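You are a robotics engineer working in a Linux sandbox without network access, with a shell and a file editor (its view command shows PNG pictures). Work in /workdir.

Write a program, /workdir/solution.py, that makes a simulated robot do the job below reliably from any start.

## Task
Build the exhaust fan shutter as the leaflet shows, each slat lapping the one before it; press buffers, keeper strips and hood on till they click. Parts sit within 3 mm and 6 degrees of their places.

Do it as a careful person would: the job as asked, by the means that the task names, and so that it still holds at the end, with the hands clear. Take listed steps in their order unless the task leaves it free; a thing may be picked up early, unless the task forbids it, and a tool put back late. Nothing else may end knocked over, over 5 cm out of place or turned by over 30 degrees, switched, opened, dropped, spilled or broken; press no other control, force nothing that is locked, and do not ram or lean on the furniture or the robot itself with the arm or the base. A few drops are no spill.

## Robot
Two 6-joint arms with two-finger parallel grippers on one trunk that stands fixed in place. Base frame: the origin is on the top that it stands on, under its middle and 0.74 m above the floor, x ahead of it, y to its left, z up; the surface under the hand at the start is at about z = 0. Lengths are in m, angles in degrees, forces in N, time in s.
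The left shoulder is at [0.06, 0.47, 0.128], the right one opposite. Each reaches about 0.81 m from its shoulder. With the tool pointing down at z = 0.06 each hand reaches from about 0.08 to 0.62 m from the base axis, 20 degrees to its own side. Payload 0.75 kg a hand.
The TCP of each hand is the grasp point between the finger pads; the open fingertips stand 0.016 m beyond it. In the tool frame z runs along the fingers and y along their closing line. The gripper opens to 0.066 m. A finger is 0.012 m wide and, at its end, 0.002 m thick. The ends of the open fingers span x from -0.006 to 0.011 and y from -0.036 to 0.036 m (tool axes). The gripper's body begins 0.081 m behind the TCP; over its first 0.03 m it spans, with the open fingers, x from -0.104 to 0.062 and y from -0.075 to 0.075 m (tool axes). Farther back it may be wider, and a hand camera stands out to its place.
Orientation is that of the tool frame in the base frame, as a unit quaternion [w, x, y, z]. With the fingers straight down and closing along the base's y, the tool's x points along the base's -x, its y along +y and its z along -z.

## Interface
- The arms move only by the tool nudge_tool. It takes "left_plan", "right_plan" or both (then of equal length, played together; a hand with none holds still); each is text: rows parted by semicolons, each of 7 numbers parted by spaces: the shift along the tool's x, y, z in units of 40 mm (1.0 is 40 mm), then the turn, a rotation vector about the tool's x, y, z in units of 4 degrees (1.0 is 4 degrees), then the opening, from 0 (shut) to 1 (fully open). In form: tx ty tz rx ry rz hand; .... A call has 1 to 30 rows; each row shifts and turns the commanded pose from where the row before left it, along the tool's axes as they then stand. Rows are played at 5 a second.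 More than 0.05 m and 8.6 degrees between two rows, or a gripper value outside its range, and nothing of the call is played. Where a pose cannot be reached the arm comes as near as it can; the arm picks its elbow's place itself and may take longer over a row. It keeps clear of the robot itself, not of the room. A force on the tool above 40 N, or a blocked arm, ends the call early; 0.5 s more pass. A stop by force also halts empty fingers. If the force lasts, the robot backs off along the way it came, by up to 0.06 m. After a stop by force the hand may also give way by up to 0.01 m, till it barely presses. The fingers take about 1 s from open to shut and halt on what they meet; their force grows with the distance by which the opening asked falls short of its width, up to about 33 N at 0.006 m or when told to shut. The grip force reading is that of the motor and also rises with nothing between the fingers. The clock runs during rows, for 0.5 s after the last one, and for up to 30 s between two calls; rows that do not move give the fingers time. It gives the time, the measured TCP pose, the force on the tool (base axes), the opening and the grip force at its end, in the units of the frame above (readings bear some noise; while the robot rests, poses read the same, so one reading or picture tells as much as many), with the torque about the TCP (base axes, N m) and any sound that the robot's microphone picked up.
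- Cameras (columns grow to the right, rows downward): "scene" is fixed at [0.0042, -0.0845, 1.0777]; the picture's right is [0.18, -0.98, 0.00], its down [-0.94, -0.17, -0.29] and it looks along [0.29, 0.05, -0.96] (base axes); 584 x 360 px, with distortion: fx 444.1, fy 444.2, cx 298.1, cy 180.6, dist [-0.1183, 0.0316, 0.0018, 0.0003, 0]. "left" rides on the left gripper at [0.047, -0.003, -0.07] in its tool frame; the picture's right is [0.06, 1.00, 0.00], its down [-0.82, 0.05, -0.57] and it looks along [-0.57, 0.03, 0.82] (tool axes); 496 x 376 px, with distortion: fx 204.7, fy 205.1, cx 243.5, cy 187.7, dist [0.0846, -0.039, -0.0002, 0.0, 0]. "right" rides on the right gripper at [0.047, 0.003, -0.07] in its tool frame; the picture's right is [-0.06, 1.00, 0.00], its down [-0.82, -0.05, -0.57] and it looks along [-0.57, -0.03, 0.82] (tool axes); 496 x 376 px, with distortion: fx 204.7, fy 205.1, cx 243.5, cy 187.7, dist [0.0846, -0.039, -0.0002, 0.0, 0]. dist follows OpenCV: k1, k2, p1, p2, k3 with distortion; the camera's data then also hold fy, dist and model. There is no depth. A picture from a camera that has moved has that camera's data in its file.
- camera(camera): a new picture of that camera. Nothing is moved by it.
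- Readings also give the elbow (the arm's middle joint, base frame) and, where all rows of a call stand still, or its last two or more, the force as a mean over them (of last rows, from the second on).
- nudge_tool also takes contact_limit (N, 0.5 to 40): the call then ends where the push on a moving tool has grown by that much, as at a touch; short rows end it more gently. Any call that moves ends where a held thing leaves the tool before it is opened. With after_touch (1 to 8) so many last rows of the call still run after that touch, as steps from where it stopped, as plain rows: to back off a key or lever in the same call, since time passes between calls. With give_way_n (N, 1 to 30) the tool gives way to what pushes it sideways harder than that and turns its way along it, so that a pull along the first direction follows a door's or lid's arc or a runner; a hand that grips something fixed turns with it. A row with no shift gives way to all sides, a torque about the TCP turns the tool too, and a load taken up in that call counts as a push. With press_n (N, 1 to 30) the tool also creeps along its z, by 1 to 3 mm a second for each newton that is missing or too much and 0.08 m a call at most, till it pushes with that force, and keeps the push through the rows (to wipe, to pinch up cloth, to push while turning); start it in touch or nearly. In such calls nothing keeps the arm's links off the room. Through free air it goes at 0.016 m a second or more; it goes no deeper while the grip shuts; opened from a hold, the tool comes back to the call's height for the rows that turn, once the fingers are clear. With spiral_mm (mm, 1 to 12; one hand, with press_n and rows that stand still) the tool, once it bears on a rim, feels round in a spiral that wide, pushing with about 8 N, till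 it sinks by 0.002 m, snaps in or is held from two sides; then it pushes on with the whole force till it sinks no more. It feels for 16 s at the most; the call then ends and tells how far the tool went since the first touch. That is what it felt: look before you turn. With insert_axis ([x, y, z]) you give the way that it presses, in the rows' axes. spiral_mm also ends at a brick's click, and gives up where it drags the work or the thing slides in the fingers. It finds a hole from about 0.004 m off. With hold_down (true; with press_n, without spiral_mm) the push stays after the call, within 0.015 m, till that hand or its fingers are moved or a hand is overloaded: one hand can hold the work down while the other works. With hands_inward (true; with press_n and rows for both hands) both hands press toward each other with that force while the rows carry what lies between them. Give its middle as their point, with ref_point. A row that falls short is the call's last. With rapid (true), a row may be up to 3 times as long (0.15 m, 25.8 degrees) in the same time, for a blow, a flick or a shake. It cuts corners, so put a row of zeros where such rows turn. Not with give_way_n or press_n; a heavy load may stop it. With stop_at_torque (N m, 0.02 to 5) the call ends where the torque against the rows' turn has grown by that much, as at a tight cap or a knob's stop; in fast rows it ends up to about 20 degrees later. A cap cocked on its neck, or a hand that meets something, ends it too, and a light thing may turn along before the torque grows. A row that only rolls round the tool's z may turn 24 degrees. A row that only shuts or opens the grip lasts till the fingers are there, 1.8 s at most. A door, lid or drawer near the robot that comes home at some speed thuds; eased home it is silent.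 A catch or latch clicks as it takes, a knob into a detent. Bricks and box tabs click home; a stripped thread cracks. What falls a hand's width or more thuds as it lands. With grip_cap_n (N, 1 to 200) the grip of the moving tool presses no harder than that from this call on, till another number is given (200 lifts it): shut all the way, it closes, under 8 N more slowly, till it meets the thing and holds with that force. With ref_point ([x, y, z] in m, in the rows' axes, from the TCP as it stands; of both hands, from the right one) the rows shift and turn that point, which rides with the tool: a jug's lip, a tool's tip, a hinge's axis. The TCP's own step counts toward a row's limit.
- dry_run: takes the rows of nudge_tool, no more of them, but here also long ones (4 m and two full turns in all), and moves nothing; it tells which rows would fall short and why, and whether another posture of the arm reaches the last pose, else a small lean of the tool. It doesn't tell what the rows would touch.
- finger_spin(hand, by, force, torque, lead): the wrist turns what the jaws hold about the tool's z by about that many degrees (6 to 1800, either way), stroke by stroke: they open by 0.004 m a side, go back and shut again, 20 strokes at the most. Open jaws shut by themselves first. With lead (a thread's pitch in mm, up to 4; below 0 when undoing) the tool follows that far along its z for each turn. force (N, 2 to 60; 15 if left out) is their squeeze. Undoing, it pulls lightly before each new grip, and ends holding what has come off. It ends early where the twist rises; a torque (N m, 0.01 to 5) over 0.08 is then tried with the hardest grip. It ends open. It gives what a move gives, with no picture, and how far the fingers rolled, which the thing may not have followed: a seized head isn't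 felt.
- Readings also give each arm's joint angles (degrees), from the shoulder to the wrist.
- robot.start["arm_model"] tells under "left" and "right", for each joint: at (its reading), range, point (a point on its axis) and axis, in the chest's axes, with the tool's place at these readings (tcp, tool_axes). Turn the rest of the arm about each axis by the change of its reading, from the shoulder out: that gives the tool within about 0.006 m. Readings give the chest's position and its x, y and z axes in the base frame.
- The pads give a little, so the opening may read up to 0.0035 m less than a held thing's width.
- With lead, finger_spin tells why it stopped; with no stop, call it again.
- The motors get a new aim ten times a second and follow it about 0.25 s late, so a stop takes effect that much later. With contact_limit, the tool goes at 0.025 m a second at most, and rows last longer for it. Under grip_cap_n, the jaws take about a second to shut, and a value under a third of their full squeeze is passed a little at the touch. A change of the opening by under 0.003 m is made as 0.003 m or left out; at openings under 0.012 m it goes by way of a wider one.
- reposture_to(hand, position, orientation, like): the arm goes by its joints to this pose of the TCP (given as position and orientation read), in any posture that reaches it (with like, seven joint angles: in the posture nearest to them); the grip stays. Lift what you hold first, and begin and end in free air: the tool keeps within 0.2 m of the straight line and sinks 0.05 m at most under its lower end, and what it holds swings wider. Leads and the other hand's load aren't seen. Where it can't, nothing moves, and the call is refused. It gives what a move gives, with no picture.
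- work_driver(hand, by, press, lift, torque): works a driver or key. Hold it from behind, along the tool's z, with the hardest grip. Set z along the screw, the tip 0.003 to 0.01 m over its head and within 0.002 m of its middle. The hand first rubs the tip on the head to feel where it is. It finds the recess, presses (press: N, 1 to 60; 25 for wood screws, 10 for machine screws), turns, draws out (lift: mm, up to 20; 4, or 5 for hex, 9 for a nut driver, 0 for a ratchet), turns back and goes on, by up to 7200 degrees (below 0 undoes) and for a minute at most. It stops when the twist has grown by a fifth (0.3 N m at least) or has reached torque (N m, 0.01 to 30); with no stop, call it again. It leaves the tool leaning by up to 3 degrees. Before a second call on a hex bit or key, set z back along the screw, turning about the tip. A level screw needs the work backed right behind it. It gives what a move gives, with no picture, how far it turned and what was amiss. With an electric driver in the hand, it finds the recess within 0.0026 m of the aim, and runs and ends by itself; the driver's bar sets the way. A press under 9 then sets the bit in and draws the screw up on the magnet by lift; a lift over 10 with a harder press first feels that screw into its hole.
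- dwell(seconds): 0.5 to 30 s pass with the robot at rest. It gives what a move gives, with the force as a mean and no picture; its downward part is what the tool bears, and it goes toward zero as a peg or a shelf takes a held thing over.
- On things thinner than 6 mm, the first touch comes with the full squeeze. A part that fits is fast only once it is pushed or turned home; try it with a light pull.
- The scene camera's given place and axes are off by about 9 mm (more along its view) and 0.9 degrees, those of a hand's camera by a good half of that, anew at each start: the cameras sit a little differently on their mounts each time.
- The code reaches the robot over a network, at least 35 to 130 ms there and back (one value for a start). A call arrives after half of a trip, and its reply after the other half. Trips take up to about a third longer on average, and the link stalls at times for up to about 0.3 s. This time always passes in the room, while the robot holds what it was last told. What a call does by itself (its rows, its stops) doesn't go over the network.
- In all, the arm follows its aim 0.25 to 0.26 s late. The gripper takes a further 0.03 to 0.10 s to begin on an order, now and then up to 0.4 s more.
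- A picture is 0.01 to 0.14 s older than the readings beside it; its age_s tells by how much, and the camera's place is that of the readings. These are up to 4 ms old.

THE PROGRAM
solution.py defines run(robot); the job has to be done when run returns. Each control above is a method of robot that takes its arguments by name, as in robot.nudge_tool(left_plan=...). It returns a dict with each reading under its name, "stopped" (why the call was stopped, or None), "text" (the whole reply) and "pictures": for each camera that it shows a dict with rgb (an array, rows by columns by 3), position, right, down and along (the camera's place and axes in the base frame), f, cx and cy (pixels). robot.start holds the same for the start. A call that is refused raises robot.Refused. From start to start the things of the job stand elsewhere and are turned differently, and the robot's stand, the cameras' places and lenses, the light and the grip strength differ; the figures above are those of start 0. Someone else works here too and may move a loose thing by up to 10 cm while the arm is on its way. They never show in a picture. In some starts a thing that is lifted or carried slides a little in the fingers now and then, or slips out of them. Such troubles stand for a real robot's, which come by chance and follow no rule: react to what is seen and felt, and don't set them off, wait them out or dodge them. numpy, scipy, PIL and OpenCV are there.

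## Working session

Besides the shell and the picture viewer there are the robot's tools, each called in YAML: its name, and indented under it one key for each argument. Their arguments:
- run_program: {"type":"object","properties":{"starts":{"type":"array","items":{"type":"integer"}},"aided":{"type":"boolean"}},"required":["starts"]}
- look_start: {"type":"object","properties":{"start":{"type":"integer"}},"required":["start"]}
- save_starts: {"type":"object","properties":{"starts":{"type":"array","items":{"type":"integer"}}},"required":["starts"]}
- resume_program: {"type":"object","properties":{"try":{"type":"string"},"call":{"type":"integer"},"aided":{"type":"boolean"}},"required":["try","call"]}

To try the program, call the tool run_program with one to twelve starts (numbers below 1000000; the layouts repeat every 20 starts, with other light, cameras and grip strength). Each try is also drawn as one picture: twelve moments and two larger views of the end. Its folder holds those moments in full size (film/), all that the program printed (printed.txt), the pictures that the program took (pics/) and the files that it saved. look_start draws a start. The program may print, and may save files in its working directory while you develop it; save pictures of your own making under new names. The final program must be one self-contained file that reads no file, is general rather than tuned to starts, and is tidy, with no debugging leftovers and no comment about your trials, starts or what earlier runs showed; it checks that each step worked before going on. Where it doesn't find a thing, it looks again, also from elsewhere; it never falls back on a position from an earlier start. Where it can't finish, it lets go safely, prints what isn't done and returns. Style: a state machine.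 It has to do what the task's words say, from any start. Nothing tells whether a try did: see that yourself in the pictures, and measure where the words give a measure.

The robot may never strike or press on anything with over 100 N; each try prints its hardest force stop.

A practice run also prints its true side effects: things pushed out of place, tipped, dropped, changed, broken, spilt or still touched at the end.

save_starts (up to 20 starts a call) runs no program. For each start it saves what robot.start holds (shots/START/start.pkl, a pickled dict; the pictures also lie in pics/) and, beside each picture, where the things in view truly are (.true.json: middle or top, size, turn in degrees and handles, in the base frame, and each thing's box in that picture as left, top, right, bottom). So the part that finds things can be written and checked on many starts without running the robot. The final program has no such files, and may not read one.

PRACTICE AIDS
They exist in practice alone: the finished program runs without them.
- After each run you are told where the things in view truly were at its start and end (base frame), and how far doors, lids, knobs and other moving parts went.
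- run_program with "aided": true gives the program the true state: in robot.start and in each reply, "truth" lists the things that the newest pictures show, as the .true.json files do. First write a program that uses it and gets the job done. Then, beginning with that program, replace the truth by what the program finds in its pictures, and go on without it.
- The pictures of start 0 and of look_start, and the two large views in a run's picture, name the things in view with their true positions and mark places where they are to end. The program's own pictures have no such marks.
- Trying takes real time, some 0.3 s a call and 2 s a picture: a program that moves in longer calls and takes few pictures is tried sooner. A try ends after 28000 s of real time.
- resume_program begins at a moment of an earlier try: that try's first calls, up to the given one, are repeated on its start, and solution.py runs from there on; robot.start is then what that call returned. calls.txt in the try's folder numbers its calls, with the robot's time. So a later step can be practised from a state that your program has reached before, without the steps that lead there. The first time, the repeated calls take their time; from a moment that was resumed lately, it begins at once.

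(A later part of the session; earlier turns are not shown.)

```bash
cd /workdir && cat src/job.py | sed -n 1,300p
```

```text
from src.plan import *

REST = np.array([0.24, 0.34, 0.17])
SURVEY = np.array([(0.19, 0.1, 0.25), (0.33, 0.1, 0.25), (0.42, 0.29, 0.25), (0.28, 0.29, 0.25), (0.15, 0.29, 0.25)])
# The ways in which a part may have slid between the pads.
SLIDES = [placed(x, 0, z, turn(Y, pitch)) for x in (0, -5, 5) for z in (0, 4, 8, 12) for pitch in (0, -4, 4, -8, 8)]
PRESS_LIMIT = {BUFFER: 26, KEEPER: 35, HOOD: 34}
MOST_POKES = 3
MOST_SETBACKS = 10
MOST_SET_DOWNS = 6


class Job:
    """The state machine. Each state does one step, checks it, and returns the next state."""

    def __init__(self, robot):
        self.hands = [Hand(robot, side) for side in ("left", "right")]
        self.world = World(self.hands)
        self.scene = Scene(self.world)
        self.plan = Planner(self.scene, self.hands)
        self.hand = self.hands[1]  # the hand at work; the other one rests
        self.kind = FRAME  # what is being handled
        self.part, self.held, self.target = None, None, None  # its place, its pose in the tool, its seat in the frame
        self.released = False  # whether it has been let go on its seat
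        self.views, self.visited, self.hint, self.overview = [], [], None, None
        self.surveys = self.misses = self.setbacks = self.set_downs = self.pokes = 0

    def run(self, state="begin"):
        while state != "done":
            note("STATE", state, self)  #DEV
            try:
                state = getattr(self, state)()
            except (Trouble, ValueError) as trouble:
                print(f"{self.kind.name}, {state}: {trouble}")
                note("TRACE", trouble)  #DEV
                self.setbacks += 1
                state = "done" if state == "give_up" else "recover" if self.setbacks <= MOST_SETBACKS else "give_up"

    @property
    def seat(self):
        return SEATS[len(self.scene.seated)]

    @property
    def clicked(self):
        return len(self.kind.pegs) > 0 and sum(hand.clicks for hand in self.hands) > 0

    # ---- moving and looking

    def other(self, hand):
        return self.hands[1 - self.hands.index(hand)]

    def travel(self, hand, T):
        load = apply(self.held, self.kind.corners) if hand is self.hand and self.held is not None else np.zeros((0, 3))
        try:
            hand.follow(self.plan.route(hand, T, load))
        except Trouble:
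            self.plan.failed.append(T)
            raise

    def rest(self, hand):
        self.travel(hand, pose(DOWN, REST * hand.mirror))

    def use(self, hand):
        if self.hand is not hand:
            self.rest(self.hand)
        self.hand = hand

    def look_at(self, hand, corners, azimuth, dip=22):
        self.use(hand)
        hand.opening = FULL_OPENING
        self.travel(hand, self.plan.vantage(hand, corners, azimuth, dip))
        view = hand.look()
        self.scene.chart(view)
        return view

    def goals(self):
        """The poses, each with a cost, to which the thing in hand is to go."""
        if self.kind is FRAME:
            return self.plan.frame_sites()
        return [(0, self.scene.frame.T @ self.seat.release @ twin) for twin in self.kind.twins]

    def remember(self, P):
        """Notes that the part is likely to be found at about P."""
        point = apply(P, self.kind.middle)
        self.hint = Lead(self.kind, np.r_[point[:2], 0.012], heading(P))

    # ---- finding

    def begin(self):
        self.rest(self.other(self.hand))
        return "survey"

    def survey(self):
        self.views, self.visited = [], []
        swing = turn(Z, (0, 50, -50)[self.surveys % 3])
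        self.surveys += 1
        for hand in (self.hand, self.other(self.hand)):
            self.use(hand)
            hand.opening = FULL_OPENING
            for point in SURVEY:
                T = pose(swing @ DOWN, point * hand.mirror)
                if self.plan.effort(hand, T, FULL_OPENING) < 3:
                    self.travel(hand, T)
                    self.views.append(self.scene.discount(hand.look()))
        self.scene.chart_anew(self.views)
        return "find"

    def leads(self):
        found = [lead for view in self.views for lead in leads(view, self.kind) if self.scene.is_loose(lead)]
        spent = [lead.point for lead in self.visited if lead.kind is self.kind]
        kept = []
        for lead in sorted(found, key=lambda lead: -lead.score):
            if all(np.linalg.norm(lead.point[:2] - point[:2]) > 0.022 for point in spent + [other.point for other in kept]):
                kept.append(lead)
        note("  leads", [(round(float(lead.score), 2), lead.point[:2].round(3).tolist()) for lead in kept[:7]])  #DEV
        return kept[:3 + 2 * self.misses]

    def changes(self):
        """Leads on and round the frame, from what has changed there since the overview."""
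        earlier, frame = self.overview
        hand = earlier.stance.body
        self.use(hand)
        hand.opening = FULL_OPENING
        self.travel(hand, hand.tool(earlier.stance.q))
        view = hand.look()
        self.scene.sight_frame(view)
        self.scene.discount(view).keep_changes(earlier, frame.T @ inv(self.scene.frame.T), 0.025)
        found = [lead for lead in leads(view, self.kind, foot=0.025) if self.scene.near_frame(self.kind, lead.point)]
        note("  changes", [(round(float(lead.score), 2), lead.point[:2].round(3).tolist(), lead.yaw) for lead in found], view)  #DEV
        return found[:2 + self.misses]

    def find(self):
        if self.scene.frame_lost:
            self.kind, self.hint, self.overview, self.scene.frame, self.scene.frame_misses = FRAME, None, None, None, 0
            return "survey"
        strayed = self.overview and (self.misses or self.setbacks and self.hint and self.scene.near_frame(self.kind, self.hint.point))
        for lead in (self.changes() if strayed and self.kind is not FRAME else []) + [self.hint] * bool(self.hint) + self.leads():
            self.visited.append(lead)
            self.hint = None
            self.part = self.examine(lead)
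            if self.part:
                for view in self.views:
                    view.fill(view.free, apply(inv(view.camera) @ self.part.T, self.kind.outline(3 * MM)), 0)
                self.misses = 0
                return "calibrate" if self.kind is FRAME else self.judge(inv(self.scene.frame.T) @ self.part.T) or "pick"
        self.views, self.misses = [], self.misses + 1
        raise Trouble("not found")

    def examine(self, lead):
        """Looks at a lead from two to four sides. Returns the place of the part, if it is one."""
        kind, lax = lead.kind, 1 + min(self.misses, 2)
        views, (score, T) = ([lead.view], self.scene.first_guess(lead.view, lead, lax)) if lead.fresh else ([], (0, None))
        hand = min(self.hands, key=lambda hand: np.linalg.norm(lead.point - hand.shoulder))
        along = wrap(2 * lead.yaw) / 2
        for azimuth, dip in ((along - 90 * np.sign(along + 0.1), 22), (along, 22), (along + 20, 45), (along + 160, 45)):
            outline = apply(pose(turn(Z, lead.yaw), lead.point), (kind.outline(0.012) - kind.middle) * (1, 1, 0.7))
            view = self.scene.discount(self.look_at(hand, outline, azimuth, dip))
            near = [other for other in leads(view, kind, lead.point) if self.scene.is_loose(other)]
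            if not near and not self.scene.near_frame(kind, lead.point):
                return None
            seen = min(near, key=lambda other: np.linalg.norm(other.point - lead.point) - 0.1 * other.score, default=lead)
            alone, anew = self.scene.first_guess(view, seen, lax)
            views = [view] + views
            guesses = self.scene.weigh(views, kind, [anew] if T is None else [anew, T] if alone > score else [T, anew])
            if guesses[0][0] < alone - 0.15 and not (lead.fresh and score > 0.7):
                views, guesses = [view], self.scene.weigh([view], kind, [anew])
            score, T = guesses[0]
            note("  examine", kind.name, seen.score, seen.yaw, alone, [round(100 * g[0]) for g in guesses], "TRUE", kind, T, view)  #DEV
            astray = np.linalg.norm(seen.point - lead.point) > 0.03 and len(views) == 1
            point, yaw = (apply(T, kind.middle), heading(T)) if score > 0.6 else (seen.point, seen.yaw)
            lead = Lead(kind, point, yaw, view=lead.view)
            clear = all(score > rival + 0.04 for rival, other in guesses if unlike(kind, T, other))
            if score < 0.45 and not astray or len(views) > 1 and (score < 0.55 or clear and (score > 0.8 or len(views) > 2)):
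                break
        if score < 0.62 or kind is SLAT and score < 0.8 and self.scene.first_guess(view, Lead(HOOD, point, yaw), 1)[0] > max(alone, score):
            return None
        place = self.scene.adopt(views, kind, T)
        return self.find_hole(hand, place) if kind is BUFFER else place

    def find_hole(self, hand, place):
        """Tells a buffer's hollow end from its closed one. Returns its place with z toward the closed end."""
        hollow = {}
        for end in (1, -1):
            outward = end * place.T[:3, 2]
            if outward[2] > -0.7:
                azimuth = np.degrees(np.arctan2(-outward[1], -outward[0])) if outward[2] < 0.7 else heading(hand.T) + 180
                view = self.look_at(hand, apply(place.T, 2 * BUFFER.corners - BUFFER.middle), azimuth, 50 if outward[2] < 0.7 else 15)
                if not self.scene.sight(view, BUFFER, place, 0.5):
                    return None
                hollow[end] = hollowness(view, self.world.expect(view, place)[0], end)
        note("  hollow", hollow, view)  #DEV
        if hollow[1] > hollow.get(-1, 0.25):
            return resting(BUFFER, place.T[:3, :3] @ turn(X, 180), apply(place.T, BUFFER.middle), 1)
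        return place

    def calibrate(self):
        """Both hands look at the frame from several sides, which tells each arm's errors."""
        self.scene.frame, views = self.part, []
        for hand in (self.hand, self.other(self.hand)):
            for azimuth in (-50, 50) if self.set_downs or self.scene.seated else (0, -80, 80, -150):
                views.append(self.look_at(hand, apply(self.scene.frame.T, FRAME.corners * (0.8, 0.8, 1)), azimuth * hand.mirror[1]))
                if not self.scene.sight_frame(views[-1]):
                    self.views, self.scene.frame = [], None
                    raise Trouble("the frame is not where it was")
        self.scene.chart_anew(self.views + views)
        self.part = self.scene.frame
        if leaning(FRAME, self.part.T):
            return "pick"
        if self.plan.remoteness(self.part.T) > (3 if self.scene.seated else 1) and self.set_downs < 3:
            if self.plan.remoteness(self.part.T) > self.plan.remoteness(self.plan.frame_sites()[0][1]) + 0.7:
                return "pick"
        self.kind, self.set_downs = self.seat.kind, 0
        return "check" if self.released else "find"

    def next_part(self):
        for hand in self.hands:
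            hand.clicks = 0
        self.setbacks = self.set_downs = self.pokes = 0
        self.released, self.hint, self.plan.failed = False, None, []
        if len(self.scene.seated) == len(SEATS):
            self.rest(self.hand)
            return "done"
        self.kind = self.seat.kind
        view = self.look_at(self.hand, apply(self.scene.frame.T, FRAME.corners), heading(self.hand.T) + 180, 10)
        self.overview = (view, self.scene.frame) if self.scene.sight_frame(view) else None
        return "find"

    # ---- handling

    def close_on(self, hand, width):
        hand.grip(0)
        note("  grip", hand.width * 1e3, width * 1e3)  #DEV
        if not width - 7 * MM < hand.width < width + 3 * MM:
            raise Trouble("the fingers did not close on it as they should")

    def see_held(self, view, guesses, doubt):
        """Finds from a view how the part sits in the fingers."""
        hand, kind = self.hand, self.kind
        if hand.width < 4 * MM:
            raise Trouble("it has left the fingers")
        into, riders = inv(hand.mount), self.scene.riders if kind is FRAME else []
        if kind is BUFFER:
            # One picture tells too little about so small a thing: it is taken to sit as before, unless it has plainly slid.
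            doubt = np.diag(np.r_[0.5 * MM, 0.3 * MM, 0.7 * MM, np.radians([0.4, 1.5, 0.4])] ** 2)
        cov = both(into[:3, :3]) @ doubt @ both(into[:3, :3].T)
        fit = max((view.fit(kind.shape, into @ guess, cov, riders, 0.72) for guess in guesses), key=worth)
        note("  held", view, kind, fit, into @ guesses[0])  #DEV
        if worth(fit) < 0.85:
            slides = [slide for slide in SLIDES if kind is not BUFFER or slide[2, 3] < 5 * MM]
            slid = max((view.refine(kind.shape, into @ slide @ guesses[0], cov, riders, np.zeros(6)) for slide in slides), key=worth)
            slid = slid and view.fit(kind.shape, slid.T, cov, riders)
            if worth(slid) < 0.7:
                slid = max(slid, view.fit(kind.shape, into @ guesses[0], 9 * cov, riders, 0.72), key=worth)
            if worth(slid) > worth(fit) + (0.1 if kind is BUFFER else 0.06):
                fit = slid
                note("  slid", view, kind, fit, into @ guesses[0])  #DEV
        if fit and worth(fit) < 0.76 and kind in (SLAT, HOOD):
            flips = [pose(p=kind.middle) @ pose(turn(axis, 180)) @ pose(p=-kind.middle) for axis in (X, Y, Z)]
            flipped = max((view.fit(kind.shape, fit.T @ flip, 9 * cov, riders, 0.72) for flip in flips), key=worth)
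            if worth(flipped) > worth(fit) + 0.12:
                fit = flipped
                note("  flipped", view, kind, fit, into @ guesses[0])  #DEV
        if worth(fit) < 0.6:
            raise Trouble("it does not sit in the fingers as it should")
        self.held = hand.mount @ fit.T

    def pick(self):
        kind, part = self.kind, self.part
        self.remember(part.T)
        hand, grasp, spare = self.plan.pick(kind, part.T, self.goals())
        self.use(hand)
        hand.opening = FULL_OPENING
        T, width, up = grasp.at(part.T)
        above = pose(p=up * (np.ptp(kind.corners @ part.T[:3, :3].T @ up) + 2 * MM))
        self.plan.failed.append(T)
        self.travel(hand, raised(above @ T, 0.02))
        if not self.scene.sight(hand.look(), kind, part, 0.6):
            self.views, self.hint = [], None
            raise Trouble("it is not where it was")
        T, width, up = grasp.at(part.T)
        hand.opening = min(width + spare, FULL_OPENING)
        hand.move(above @ T, step=0.012)
        hand.settle(above @ T, FINGERTIPS, (1, 2), 3)
        short = hand.lower(T, FINGERTIPS, 1, 4 * MM, up)
        if short > min(grasp.handle.clear + grasp.handle.bite, 8 * MM):
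            raise Trouble("something is in the fingers' way")
        if short > 0.7 * MM:
            hand.relax()
        lying = inv(hand.T) @ part.T
        lying[1, 3] = (inv(T) @ part.T)[1, 3]
        self.close_on(hand, width)
        self.held, self.pokes = squared(kind, lying), 0
        hand.move(raised(hand.T, 0.055), step=0.012)
        self.see_held(hand.look(), [self.held, lying], spread(1.5, 2, 3, 2) if kind is not FRAME else spread(3, 6, 3, 2))
        self.plan.failed.pop()
        return "route"

    def route(self):
        cost, goal = self.plan.delivery(self.hand, self.kind, self.held, self.hand.width, self.goals())
        detour = self.plan.detour(self.kind, self.held)
```

```bash
cd /workdir && cat src/job.py | sed -n 300,520p
```

```text
        detour = self.plan.detour(self.kind, self.held)
        note("  route", cost, detour)  #DEV
        if self.kind is FRAME:
            self.target = goal if cost < detour else None
            return "set_down"
        if cost > detour:
            return "hand_over" if self.kind is not BUFFER and slant(self.held) > 60 else "set_down"
        self.target = inv(self.scene.frame.T) @ goal
        return "insert"

    def let_go(self, spare, bearing=0):
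        hand = self.hand
        self.remember(hand.T @ self.held)
        hand.relax(bearing)
        self.held = None
        hand.grip(hand.width + PAD_GIVE + spare)
        hand.back_off(0.03)

    def park(self):
        """Sets the thing in hand down: the frame at its site, a part on bare ground."""
        hand, kind = self.hand, self.kind
        if kind is FRAME:
            T = (self.part.T if self.target is None else self.target) @ inv(squared(kind, self.held))
            self.scene.frame = None
        else:
            helper = self.other(hand) if slant(self.held) < 40 and (self.setbacks + self.set_downs) % 2 else hand
            T = self.plan.parking(hand, kind, self.held, hand.width, helper)
        self.travel(hand, raised(T, 0.03))
        hand.move(raised(T, 0.012), step=0.008)
        hand.lower(raised(T, -5 * MM), FINGERTIPS, 2, 2.5 * MM)
        hand.move(raised(hand.T, 0.6 * MM), step=0.008, free=False)
        self.let_go(0.008)

    def set_down(self):
        self.set_downs += 1
        self.park()
        return "find" if self.set_downs <= MOST_SET_DOWNS else "give_up"

    def hand_over(self):
        giver, taker, kind = self.hand, self.other(self.hand), self.kind
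        P, G = self.plan.meeting(giver, self.held, taker, kind, self.goals())
        self.travel(giver, P @ inv(self.held))
        self.plan.failed.append(giver.T)
        self.see_held(giver.look(), [self.held], spread(1, 1, 1.5, 1.5))
        part = Place(giver.T @ self.held, spread(3, 3, 1.5, 1.5))
        width = np.ptp(kind.handles[0].section[:, 1])
        taker.opening = FULL_OPENING
        self.travel(taker, part.T @ G @ pose(p=-0.09 * Z))
        taker.move(part.T @ G @ pose(p=-0.05 * Z), step=0.015)
        view = taker.look()
        reach = giver.width / 2 / MM + 16
        fingers = Shape([box(-16, 18, -reach, reach, -60, 17, "")])
        if not self.scene.sight(view, kind, part, 0.55, [(fingers, inv(view.camera) @ giver.T)]):
            raise Trouble("the other hand does not see it")
        taker.opening = width + 0.016
        taker.move(part.T @ G, step=0.008)
        taker.settle(part.T @ G, FINGERTIPS, (1, 1), 4)
        held = inv(taker.T) @ part.T
        self.close_on(taker, width)
        self.hand, self.held = taker, held
        self.withdraw(giver)
        self.see_held(taker.look(), [self.held], spread(2, 2, 3, 3))
        return "route"

    def withdraw(self, hand):
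        hand.grip(hand.width + 0.014)
        hand.back_off(0.07)
        self.rest(hand)

    # ---- building

    def see_both(self, doubt):
        """One picture tells how the part sits in the fingers and where the frame is. Returns how far its ends are off the seat."""
        view = self.hand.look()
        self.see_held(view, [self.held], doubt)
        if not self.scene.sight_frame(view, [(self.kind.shape, inv(self.hand.mount) @ self.held)]):
            raise Trouble("the frame is not where it was")
        off = apply(inv(self.scene.frame.T) @ self.hand.T @ self.held, self.kind.ends) - apply(self.target, self.kind.ends)
        note("  off", (off * 1e3).round(1).tolist())  #DEV
        return off

    def over_seat(self, height, shift=(0, 0)):
        return self.scene.frame.T @ pose(p=np.r_[shift, height]) @ self.target @ inv(self.held)

    def insert(self):
        hand, kind, hover = self.hand, self.kind, self.kind.entry + 2.5 * MM
        steady, loose = spread(1, 1, 1, 1), spread(1.5, 1.5, 3, 1.5)
        aside = {SCREEN: 0.05, KEEPER: 0.03, HOOD: 0.03}.get(kind, 0) * self.target[:2, 1]
        aside *= -np.sign(aside @ self.target[:2, 3])
        self.travel(hand, min((self.over_seat(kind.entry + 0.03, side * aside) for side in (1, -1, 0)), key=hand.strain))
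        self.see_both(loose)
        hand.move(self.over_seat(kind.entry + 0.02), step=0.015)
        for shift in np.array([(0, 0), (0, 0), (0.7, 0.7), (-0.7, -0.7), (0.7, -0.7), (-0.7, 0.7)]) * MM:
            hand.move(self.over_seat(hover + 0.5 * MM, shift), step=0.008)
            for _ in range(3):
                hand.settle(self.over_seat(hover, shift), apply(self.held, kind.ends), (kind.play / 2, 1), 6)
                off = self.see_both(steady)[:, :2] - shift
                if hand.force[2] > TOUCH - 2:
                    hover += 3 * MM
                elif np.abs(off).max() < 0.7 * kind.play * MM:
                    break
            for height in (kind.entry - 7 * MM, 0) if kind is SCREEN else (0,):
                stride = (3 if kind is SCREEN and not height else 2) * MM
                hand.lower(self.over_seat(height, shift), apply(self.held, kind.ends), kind.play / 2, stride)
                self.scene.touch_frame()
                off = self.see_both(loose)
                highest, widest = (kind.entry - 2.5 * MM, 2.5 * MM) if len(kind.pegs) else (height + 3.5 * MM, 4 * MM)
                if off[:, 2].max() > highest or np.abs(off[:, :2]).max() > widest:
                    break
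            else:
                return "release"
            hand.move(raised(hand.T, kind.entry + 2 * MM - height), step=0.004)
        raise Trouble("it does not go in")

    def press(self, limit):
        """Bears down harder and harder, until a click is heard."""
        hand, force, start = self.hand, 12, self.hand.T[:3, 3]
        for _ in range(7):
            hand.push(-force * Z, 6)
            note("      press", force, hand.force, hand.T[:3, 3] * 1e3)  #DEV
            if self.clicked or np.linalg.norm(hand.force) > limit - 2.5 or np.linalg.norm(hand.T[:3, 3] - start) > 0.011:
                break
            force += min(8, limit - np.linalg.norm(hand.force))

    def release(self):
        self.released = True
        if len(self.kind.pegs):
            self.press(PRESS_LIMIT[self.kind])
        self.let_go(3.5 * MM, 5 * bool(len(self.kind.pegs)))
        return "check"

    def check(self):
        """Looks at the part on its seat."""
        kind, T = self.kind, self.seat.T @ inv(self.seat.release) @ self.target
        self.scene.touch_frame()
        for azimuth in (0, 90):
            outline = apply(self.scene.frame.T @ T, kind.outline(0.015))
            view = self.look_at(self.hand, outline, heading(self.hand.T) + 180 + azimuth)
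            if self.scene.sight_frame(view, [(kind.shape, inv(view.camera) @ self.scene.frame.T @ T)]):
                frame = self.world.expect(view, self.scene.frame)[0]
                axes = both(view.camera[:3, :3].T)
                fit = view.fit(kind.shape, frame @ T, axes @ spread(1.5, 1.5, 1, 1) @ axes.T, [(self.scene.assembly, frame)])
                note("  seated", view, kind, fit, frame @ T)  #DEV
                state = self.judge(T if self.clicked else inv(frame) @ fit.T if worth(fit) > 0.6 else None)
                if state:
                    return state
        self.released = self.scene.frame_lost
        raise Trouble("it is not on its seat")

    def judge(self, found):
        """The next state for a part that is found at a pose in the frame's axes. None if it is not on its seat."""
        if found is None:
            return None
        kind = self.kind
        T = min((self.seat.T @ twin for twin in kind.twins), key=lambda T: np.linalg.norm(gap(found, T)[3:]))
        off = apply(found, kind.ends) - apply(T, kind.ends)
        note("  check", (off * 1e3).round(1).tolist(), tilt(inv(T) @ found), self.clicked)  #DEV
        if np.abs(off[:, :2]).max() > 3 * MM or tilt(inv(T) @ found) > 15:
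            return None
        if off[:, 2].max() > (kind.entry - 1.5 * MM if len(kind.pegs) else 4.5 * MM):
            return None
        if len(kind.pegs) and not self.clicked:
            self.part, self.target = Place(self.scene.frame.T @ found, spread(1, 1, 1, 1)), T
            return "press_home" if self.pokes < MOST_POKES else "turn_over" if kind is KEEPER else None
        self.scene.add_seated(kind, T)
        return "next_part"

    def press_home(self):
        """Presses the part with the shut fingertips: in its middle or over one of its pegs, in turn."""
        kind = self.kind
        spots = apply(self.part.T, np.vstack([kind.pegs.mean(0), kind.pegs]))
        self.released, self.pokes = True, self.pokes + 1
        hand, T = self.plan.poke(spots[(self.pokes - 1) % len(spots)], heading(self.part.T))
        self.use(hand)
        hand.opening = 0
        self.travel(hand, raised(T, 0.012))
        hand.settle(raised(T, 5 * MM), FINGERTIPS, (0.7, 2), 4)
        hand.lower(raised(T, -2 * MM), FINGERTIPS, 0.7)
        self.press(min(PRESS_LIMIT[kind] + 3 * self.pokes, 37))
        hand.relax()
        hand.back_off(0.015)
        return "check"

    def turn_over(self):
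        """A keeper strip looks the same from both faces but clicks only face up: one that will not click is taken as face down."""
        self.part = Place(self.scene.frame.T @ self.target @ placed(0, 0, 12, turn(X, 180)), spread(1, 1, 1, 1))
        self.released, self.setbacks = False, self.setbacks + 1
        return "pick" if self.setbacks <= MOST_SETBACKS else "give_up"

    # ---- setbacks

    def recover(self):
        """Backs the hands out of whatever went wrong, and chooses where to go on."""
        hand, other = self.hand, self.other(self.hand)
        hand.relax()
        if np.linalg.norm(other.T[:3, 3] - REST * other.mirror) > 0.03:
            self.withdraw(other)
        if self.held is not None and (hand.width < 4 * MM or self.released or self.clicked):
            self.remember(hand.T @ self.held)
            self.held = None
        if self.held is None and 4 * MM < hand.width > hand.opening + 2 * MM:
            hand.grip(hand.width + 0.005)
        hand.back_off(max(0.01, 0.09 - hand.T[2, 3]))
        if self.held is not None:
            self.target = None if self.kind is FRAME else self.target
            return "route" if self.setbacks % 2 and not self.scene.frame_lost else "set_down"
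        if self.kind is not FRAME and (self.released or self.clicked) and not self.scene.frame_lost:
            return "check"
        return "find" if self.views or self.hint else "survey"

    def give_up(self):
        print("Not done: " + ", ".join(seat.kind.name for seat in SEATS[len(self.scene.seated):]))
        self.recover()
        if self.held is not None:
            self.park()
        self.rest(self.hand)
        return "done"


def run(robot):
    Job(robot).run()
```

```bash
cd /workdir && cat src/seek.py src/scene.py
```

```text
from src.hand import *

TABLE = np.array([[0.05, -0.64], [0.70, 0.64]])
UNSEEN = 0.25


class Lead:
    """A spot at which a part may lie, and the view that shows it, if any does."""

    def __init__(self, kind, point, yaw, score=1, view=None):
        self.kind, self.point, self.yaw, self.score, self.view = kind, point, yaw, score, view

    @property
    def fresh(self):
        """Whether it is known to be something that was not there before."""
        return self.view is not None and self.view.changes is not None


def grid(low, high, cell):
    return np.stack(np.meshgrid(*(np.arange(a, b, cell) for a, b in zip(low, high)), indexing="ij"), -1)


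def footprint(half):
    """Points all over a level rectangle."""
    points = np.stack(np.meshgrid(*(np.linspace(-h, h, int(h / 0.004) + 1) for h in half), [0]), -1)
    return points.reshape(-1, 3)


def tint_at(view, tint, spots, level):
    """A tint as the view shows it at some spots of a level, and which of them it shows at all."""
    points = np.concatenate([spots, np.full(spots.shape[:-1] + (1,), level)], -1)
    camera = view.camera
    pixels = view.project(apply(inv(camera), points))
    steep = np.linalg.norm(spots - camera[:2, 3], axis=-1) < 1.5 * (camera[2, 3] - level)
    return view.read(view.sought(tint), pixels), view.shows(pixels) & steep


def templates(shape, cell):
    """For each yaw, a filter that answers to the shape's tint within its outline from above, and to none around it."""
    middle = (shape.corners.min(0) + shape.corners.max(0)) / 2
    half = int((np.linalg.norm(np.ptp(shape.corners, axis=0)[:2]) / 2 + 0.02) / cell)
    spots = grid([-half, -half], [half + 1, half + 1], 1) * cell + middle[:2]
    met = shape.cast(5 * Z, np.c_[spots.reshape(-1, 2), np.full(spots[..., 0].size, -5)])[1]
    inside = (shape.tints[met] == shape.tint).reshape(spots.shape[:2])
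    away = cv2.distanceTransform((~inside).astype(np.uint8), cv2.DIST_L2, 3) * cell
    around = (away > 0.004) & (away < 0.018)
    kernel = (inside / inside.sum() - around / around.sum()).astype(np.float32)
    return [(yaw, cv2.warpAffine(kernel, cv2.getRotationMatrix2D((half, half), yaw, 1), kernel.shape))
            for yaw in (np.arange(0, 180, 6.0) if half * cell > 0.04 else [0.0])]


def leads(view, kind, near=None, foot=0.007):
    """Spots at which a view has something of a kind's tint and outline, the likeliest first."""
    cell, level = (2 * MM if kind is BUFFER else 3 * MM), foot + kind.size[2] / 2
    spots = grid(*(TABLE if near is None else (near[:2] - 0.24, near[:2] + 0.24)), cell)
    tint, seen = tint_at(view, kind.shape.tint, spots, level)
    tint = np.where(seen, tint, UNSEEN).astype(np.float32)
    yaws, kernels = zip(*templates(kind.shape, cell))
    scores = np.array([cv2.GaussianBlur(cv2.filter2D(tint, -1, kernel), (0, 0), 0.8) for kernel in kernels])
    best, found = scores.max(0), []
    if near is not None:
        best[np.linalg.norm(spots - near[:2], axis=2) > 0.12] = 0
    for _ in range(14):
        at = np.unravel_index(best.argmax(), best.shape)
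        lead = Lead(kind, np.r_[spots[at], level], yaws[scores[:, at[0], at[1]].argmax()], best[at], view)
        local = (spots - spots[at]) @ turn(Z, lead.yaw)[:2, :2]
        best[np.all(np.abs(local) < kind.size[:2] * (0.75, 0.5) + 0.006, 2)] = 0
        if kind in STRIPS:
            # The edge of a wide thing answers to the filter too, but has the tint on one side.
            sides = [np.all(np.abs(local - (0, side * 0.035)) < (0.06, 0.012), 2) for side in (-1, 1)]
            lead.score -= 0.5 * np.ptp([tint[side].sum() / max(side.sum(), 1) for side in sides])
        found += [lead] * bool(lead.score > 0.27)
    return found


def merit(view, kind, fit):
    """A fit's worth, less something if the part's pins are not where it puts them."""
    if fit is None:
        return 0
    pixels = view.project(apply(fit.T, kind.pins))
    black = view.read(view.tint("black"), pixels)[view.shows(pixels)]
    return worth(fit) - 0.15 * np.sum(1 - black) / max(len(black), 1)


def unlike(kind, A, B):
    """Whether a kind lies in another way at A than at B."""
    if kind is BUFFER:
        return abs(A[:3, 2] @ B[:3, 2]) < 0.8
    return min(np.linalg.norm(gap(A, B @ twin)[3:]) for twin in kind.twins) > np.radians(35)


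def leaning(kind, T):
    """How surely a part at T lies in none of its usual ways, but against something."""
    if kind in STRIPS:
        return ramp(min(angle(R[2, 1:], T[2, 1:3]) for R, _ in kind.rests), 20, 32)
    return kind is FRAME and tilt(T) > 1


def oddness(kind, T):
    """How unusual it is for a kind to lie as at T."""
    return max(kind.rests, key=lambda rest: rest[0][2] @ T[2, :3])[1] + 0.04 * leaning(kind, T)


def other_rests(kind, T):
    """The other ways in which a kind can lie where T has it."""
    if kind in STRIPS and leaning(kind, T) > 0.5:
        return [T[:3, :3] @ turn(axis, 180) for axis in (X, Y, Z)]
    along, across = T[:3, 0], unit(np.cross(Z, T[:3, 0] + 1e-3 * T[:3, 2]))
    base = np.c_[along, across, np.cross(along, across)] if kind in STRIPS else np.eye(3) if kind is BUFFER else T[:3, :3]
    return [Rotation.from_matrix(base @ R).as_matrix() for R, _ in kind.rests]


def resting(kind, R, middle, shift, lax=1):
    """The place of a part that lies about as R turns it, with its middle known to `shift` mm; `lax` times as loosely as usual."""
    if kind is FRAME and not leaning(kind, R):
        return Place(pose(turn(Z, heading(R)), middle * (1, 1, 0)), spread(shift, 0.2, 0.05, 4))
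    doubt = spread(shift, shift, 1, 15 if kind is BUFFER else 4)
    across = unit(np.cross(Z, R[:, 0] + 1e-3 * R[:, 2]))
    axes = np.c_[np.cross(across, Z), across]
    doubt[3:, 3:] += axes @ np.diag((lax * np.radians(kind.wobble)) ** 2) @ axes.T
    return Place(pose(R, middle - R @ kind.middle), doubt)


def hollowness(view, T, end):
    """How much darker than its rim the middle of one end face of a buffer at T is."""
    around = np.linspace(0, 2 * np.pi, 12, endpoint=False)
    rings = np.array([np.c_[r * np.cos(around), r * np.sin(around), np.full(12, 6 + 6 * end)] for r in (1.0, 4.2)]) * MM
    middle, rim = np.median(view.read(view.image, view.project(apply(T, rings)))[..., 0], 1)
    return np.log((rim + 8) / (middle + 8))
from src.seek import *

CELL = 2.5 * MM
MAT_TOP = 1.5 * MM
CLUTTER_TOP = 0.022
HEAP_TOP = 0.13
LEAFLET_LEAN = 0.4
SLACK = spread(0.8, 0.8, 0.4, 0.4)
FRAME_BULK = Shape([box(-109, 109, -99, 99, 0, 6, ""), box(-93, 93, -99, 99, 0, 44, "")])


class Scene:
    """What is known of the table: the frame with the parts seated in it, the bare ground, the leaflet and any heap of cloth."""

    def __init__(self, world):
        self.world, self.frame, self.frame_misses = world, None, 0
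        self.seated, self.riders, self.assembly = [], [], FRAME.shape
        self.spots = grid(*TABLE, CELL)
        self.mat, self.board, self.paper, self.cloth, self.screen = np.zeros((5,) + self.spots.shape[:2], np.float32)
        self.heap_room = np.ones(self.spots.shape[:2])
        # For each y of the chart: the x of the nearest bit of the leaflet's foot, and how far to the side that is.
        self.leaflet_foot, self.leaflet_aside = np.full((2, self.spots.shape[1]), 9.0)

    def add_seated(self, kind, T):
        self.seated.append((kind, T))
        solids = [moved(solid, at) for part, at in self.seated for solid in part.solids]
        self.riders, self.assembly = [(Shape(solids), None)], Shape(FRAME.solids + solids)

    @property
    def frame_lost(self):
        return self.frame_misses > 1

    def over_frame(self, points, margin=0.0):
        if self.frame is None:
            return np.zeros(points.shape[:-1], bool)
        local = (points[..., :2] - self.frame.T[:2, 3]) @ self.frame.T[:2, :2]
        return np.all(np.abs(local) < FRAME.size[:2] / 2 + margin, -1)

    def chart(self, view):
        """Notes where a view shows bare mat, bare board, paper, cloth and the screen. What earlier views showed there fades."""
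        for layer, tint, level in ((self.mat, "mat", MAT_TOP), (self.board, "wood", BOARD_TOP), (self.paper, "pale", 0),
                                   (self.cloth, "cloth", 0.01), (self.screen, "green", 0.02)):
            found, seen = tint_at(view, tint, self.spots, level)
            if layer is self.screen:
                found = cv2.morphologyEx(cv2.medianBlur(found * seen, 3), cv2.MORPH_CLOSE, np.ones((27, 27)))
            if self.frame:
                near = seen & self.over_frame(self.spots, 0.07)
                eye, *spots = apply(inv(self.frame.T), np.vstack([view.camera[:3, 3], np.insert(self.spots[near], 2, level, 1)]))
                seen[near] = FRAME_BULK.cast(eye, np.reshape(spots, (-1, 3)) - eye)[0] > 1
            layer[seen] = np.maximum(0.7 * layer, found)[seen]
            layer[self.over_frame(self.spots, 3 * MM)] = tint == "mat"

    def chart_anew(self, views):
        for layer in (self.mat, self.board, self.paper, self.cloth, self.screen):
            layer[:] = 0
        for view in views:
            self.chart(view)
        blobs = label(cv2.blur(self.cloth, (7, 7)) > 0.5)[0]
        heap = (blobs > 0) & (np.bincount(blobs.ravel())[blobs] * CELL ** 2 > 0.05 ** 2)
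        if heap.any():
            self.heap_room = (distance_transform_edt(~heap) - distance_transform_edt(heap)) * CELL
        sheet = cv2.blur(self.paper * (np.maximum(self.mat, self.board) < 0.5), (9, 9)) > 0.35
        sheet = cv2.morphologyEx(sheet.astype(np.uint8), cv2.MORPH_CLOSE, np.ones((9, 9)))
        sheet = cv2.morphologyEx(sheet, cv2.MORPH_OPEN, np.ones((33, 49)))
        if sheet.any():
            aside, (nearest,) = distance_transform_edt(~sheet.any(0), return_indices=True)
            foot = minimum_filter1d(np.where(sheet.any(0), self.spots[sheet.argmax(0), 0, 0], 9), 17)
            self.leaflet_foot, self.leaflet_aside = foot[nearest], aside * CELL

    def cells(self, points):
        return tuple(np.clip(np.round((points[:, :2] - TABLE[0]) / CELL).astype(int), 0, np.array(self.mat.shape) - 1).T)

    def ground(self, points, clutter=CLUTTER_TOP):
        """The height of what lies under some points, the frame left aside; `clutter` where no bare ground was seen."""
        mat, board, screen = (ramp(layer[self.cells(points)], 0.15, 0.45) for layer in (self.mat, self.board, self.screen))
        return np.maximum(board * BOARD_TOP + (1 - board) * (1 - mat) * clutter, screen * CLUTTER_TOP)

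    def open_space(self):
        """How far each cell is from the boards and the screen."""
        taken = cv2.morphologyEx((np.maximum(self.board, self.screen) > 0.4).astype(np.uint8), cv2.MORPH_OPEN, np.ones((3, 3)))
        return (cv2.distanceTransform(1 - taken, cv2.DIST_L2, 5) - cv2.distanceTransform(taken, cv2.DIST_L2, 5)) * CELL

    def elbow_room(self, points):
        """How far points stay from the tall things."""
        column, row = self.cells(points)
        heap = np.maximum(self.heap_room[column, row] - 0.025, points[:, 2] - HEAP_TOP)
        leaflet = self.leaflet_foot[row] + LEAFLET_LEAN * points[:, 2] - points[:, 0]
        leaflet = np.where(self.leaflet_aside[row] > 0, np.maximum(leaflet, self.leaflet_aside[row]), leaflet)
        return np.min([leaflet - 0.012, heap, post_room(points) + 0.02], 0)

    def room(self, points, clutter=CLUTTER_TOP):
        """How far points stay from everything."""
        room = points[:, 2] - self.ground(points, clutter)
        near = self.over_frame(points, 0.01)
        if near.any():
            built = self.assembly.clearance(apply(inv(self.frame.T), points[near]))
            room[near] = np.minimum(room[near], np.maximum(built, points[near, 2] - FRAME.size[2] - 0.03))
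        return np.minimum(room, self.elbow_room(points))

    def near_frame(self, kind, point):
        """Whether a part with its middle at a point may lie on the frame."""
        return kind is not FRAME and self.over_frame(point, kind.size[0] / 2 + 0.005)

    def support(self, kind, yaw, spot):
        """How a part comes to lie on the frame and the ground round it: how it is tipped, and how high the foot of its middle is."""
        under = footprint(kind.size[:2] / 2 - 3 * MM)
        local = apply(inv(self.frame.T), spot * (1, 1, 0) + under @ turn(Z, yaw).T)
        heights = np.maximum(5 * (1 - self.assembly.cast(5 * Z, local - 5 * Z)[0]), 3 * MM)
        slopes = grid((-0.4, -0.4), (0.41, 0.41), 0.025).reshape(-1, 2) * (kind.size[:2] > 0.1)
        levels = (heights - slopes @ under[:, :2].T).max(1)
        best = np.argmin(levels + 0.01 * np.linalg.norm(slopes, axis=1))
        return rot(turn(Z, yaw) @ (slopes[best, 1], -slopes[best, 0], 0)), levels[best]

    def lies(self, view, lead, R):
        """The ways in which the part of a lead can lie, turned by R: on the ground, or on the frame. Each is a turn and a middle."""
        kind, eye = lead.kind, view.camera[:3, 3]

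        def middle(foot):
            return eye + (lead.point - eye) * (eye[2] - foot - np.ptp(kind.shape.corners @ R[2]) / 2) / (eye[2] - lead.point[2])

        ways = [(R, middle(0 if kind is FRAME else 0.007))]
        if self.near_frame(kind, lead.point):
            foot = self.support(kind, lead.yaw, middle(0.025))[1]
            tip, foot = self.support(kind, lead.yaw, middle(foot))
            ways += [(tip @ R, middle(foot))] * bool(foot > 0.012)
        return ways

    def has_room(self, kind, T):
        """Whether a loose part can be at T: not sunk into the table or the frame, and not where another one is seated."""
        if kind is FRAME:
            return True
        core = apply(inv(self.frame.T) @ T, kind.middle + np.linspace(-0.4, 0.4, 9)[:, None] * kind.size * X)
        taken = any(np.linalg.norm(apply(at, part.middle) - core[4]) < 0.007 for part, at in self.seated)
        return not taken and core[4, 2] > -4 * MM and np.mean(self.assembly.clearance(core) < -2.5 * MM) < 0.3

    def blockers(self, view, kind):
        """What may hide a thing of this kind in a view."""
        return self.riders if kind is FRAME else [(self.assembly, inv(view.camera) @ self.frame.T)]

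    def is_loose(self, lead):
        """Whether a lead is on the table, and not on the robot or another tall thing."""
        if np.any(lead.point[:2] < TABLE[0] + 0.045) or np.any(lead.point[:2] > TABLE[1] - 0.045) or post_room(lead.point[None])[0] < 0:
            return False
        return self.elbow_room(lead.point[None])[0] > (0.05 if lead.kind is FRAME else -0.01)

    def discount(self, view):
        """Keeps the frame and the seated parts in a view from being taken for loose ones."""
        if self.frame:
            view.discount(self.assembly, inv(view.camera) @ self.frame.T)
        return view

    def agree(self, views, kind, place):
        """Fits a kind in some views at once, from a rough place. Returns how well it explains them, and its pose."""
        T, doubt = place.T, place.doubt
        for view in views:
            into = both(view.camera[:3, :3].T)
            seen, slack = self.world.expect(view, Place(T, SLACK))
            fit = view.fit(kind.shape, seen, into @ doubt @ into.T + slack, self.blockers(view, kind))
            if fit is None:
                return 0, T
            told = into.T @ np.linalg.solve(fit.information @ slack + np.eye(6), fit.information) @ into
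            doubt = np.linalg.inv(np.linalg.inv(doubt) + told)
            T = nudged(T, doubt @ told @ gap(view.camera @ fit.measured, T))
        fits = [view.fit(kind.shape, *self.world.expect(view, Place(T, SLACK)), self.blockers(view, kind)) for view in views[len(views) == 1:]]
        score = np.mean([merit(view, kind, fit) for view, fit in zip(views, fits or [fit])])
        return score - oddness(kind, T) - 0.3 * (not self.has_room(kind, T)), T

    def first_guess(self, view, lead, lax):
        """How the part of a lead lies, as far as one view tells. How far it is from the camera is known the least."""
        kind, eye, best = lead.kind, view.camera[:3, 3], (-np.inf, None)
        askew = lax > 1 or self.near_frame(kind, lead.point)
        for rests, lax in [(kind.rests, lax)] + [(kind.props, max(lax, 2))] * bool(askew):
            for R, _ in rests if best[0] < 0.78 else ():
                for way, middle in self.lies(view, lead, turn(Z, lead.yaw) @ R):
                    place = resting(kind, way, middle, np.sqrt(lax) * (1.5 if kind is BUFFER else 4), lax)
                    ray = (middle - eye) / (eye - middle)[2]
                    place.doubt[:3, :3] += (lax * 9 * MM) ** 2 * np.outer(ray, ray) * (kind is not FRAME or leaning(kind, way))
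                    best = max(best, self.agree([view], kind, place), key=lambda guess: guess[0])
        return best

    def weigh(self, views, kind, poses):
        """The ways in which a part can lie at or like some poses, each with how well it explains some views; the best first."""
        ways = [(T[:3, :3], apply(T, kind.middle)) for T in poses] + [(R, apply(poses[0], kind.middle)) for R in other_rests(kind, poses[0])]
        return sorted((self.agree(views, kind, resting(kind, R, middle, 4, 2)) for R, middle in ways), key=lambda guess: -guess[0])

    def find(self, view, kind, place, blockers):
        T, cov = self.world.expect(view, place)
        fit = view.fit(kind.shape, T, 2 * cov, self.blockers(view, kind) + list(blockers), 0.76)
        note("  sight", kind.name, view, kind, fit, T)  #DEV
        return fit if fit and fit.count >= 15 else None

    def adopt(self, views, kind, T):
        """The place of a part that some views show at T. The arms learn from them."""
        near, place = (resting(kind, T[:3, :3], apply(T, kind.middle), shift) for shift in (2, 15))
        for view, fit in [(view, self.find(view, kind, near, ())) for view in views]:
            if worth(fit) > 0.68:
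                self.world.add(view, place, fit)
        return near if place.slot is None else place

    def sight(self, view, kind, place, least=0.68, blockers=()):
        """Looks for a thing at its place in a view, and learns from it. Tells whether it was there."""
        fit = self.find(view, kind, place, blockers)
        if worth(fit) > least:
            self.world.add(view, place, fit)
        return worth(fit) > least

    def sight_frame(self, view, blockers=()):
        """Finds the frame in a view, close by or a little way off. A view in which it is hidden says nothing against it."""
        if len(view.edges(FRAME.shape, self.world.expect(view, self.frame)[0], self.riders + list(blockers), FRAME.shape.spacing)[0]) < 20:
            return True
        best = 0.57, None, None
        for shift in (0, 8, 20):
            place = Place(self.frame.T, spread(shift, 0.2, 0.05, shift / 2)) if shift else self.frame
            fit = self.find(view, FRAME, place, blockers)
            best = max(best, (worth(fit) - 0.03 * bool(shift) - 0.004 * shift, place, fit), key=lambda option: option[0])
            if best[0] > 0.7:
                break
        _, place, fit = best
        self.frame_misses = 0 if fit else self.frame_misses + 1
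        if fit:
            self.frame = place
            self.world.add(view, place, fit)
        return bool(fit)

    def touch_frame(self):
        """The frame has been touched and may have crept."""
        self.frame = Place(pose(turn(Z, heading(self.frame.T)), self.frame.T[:3, 3] * (1, 1, 0)), spread(2, 0.2, 0.05, 1))
```

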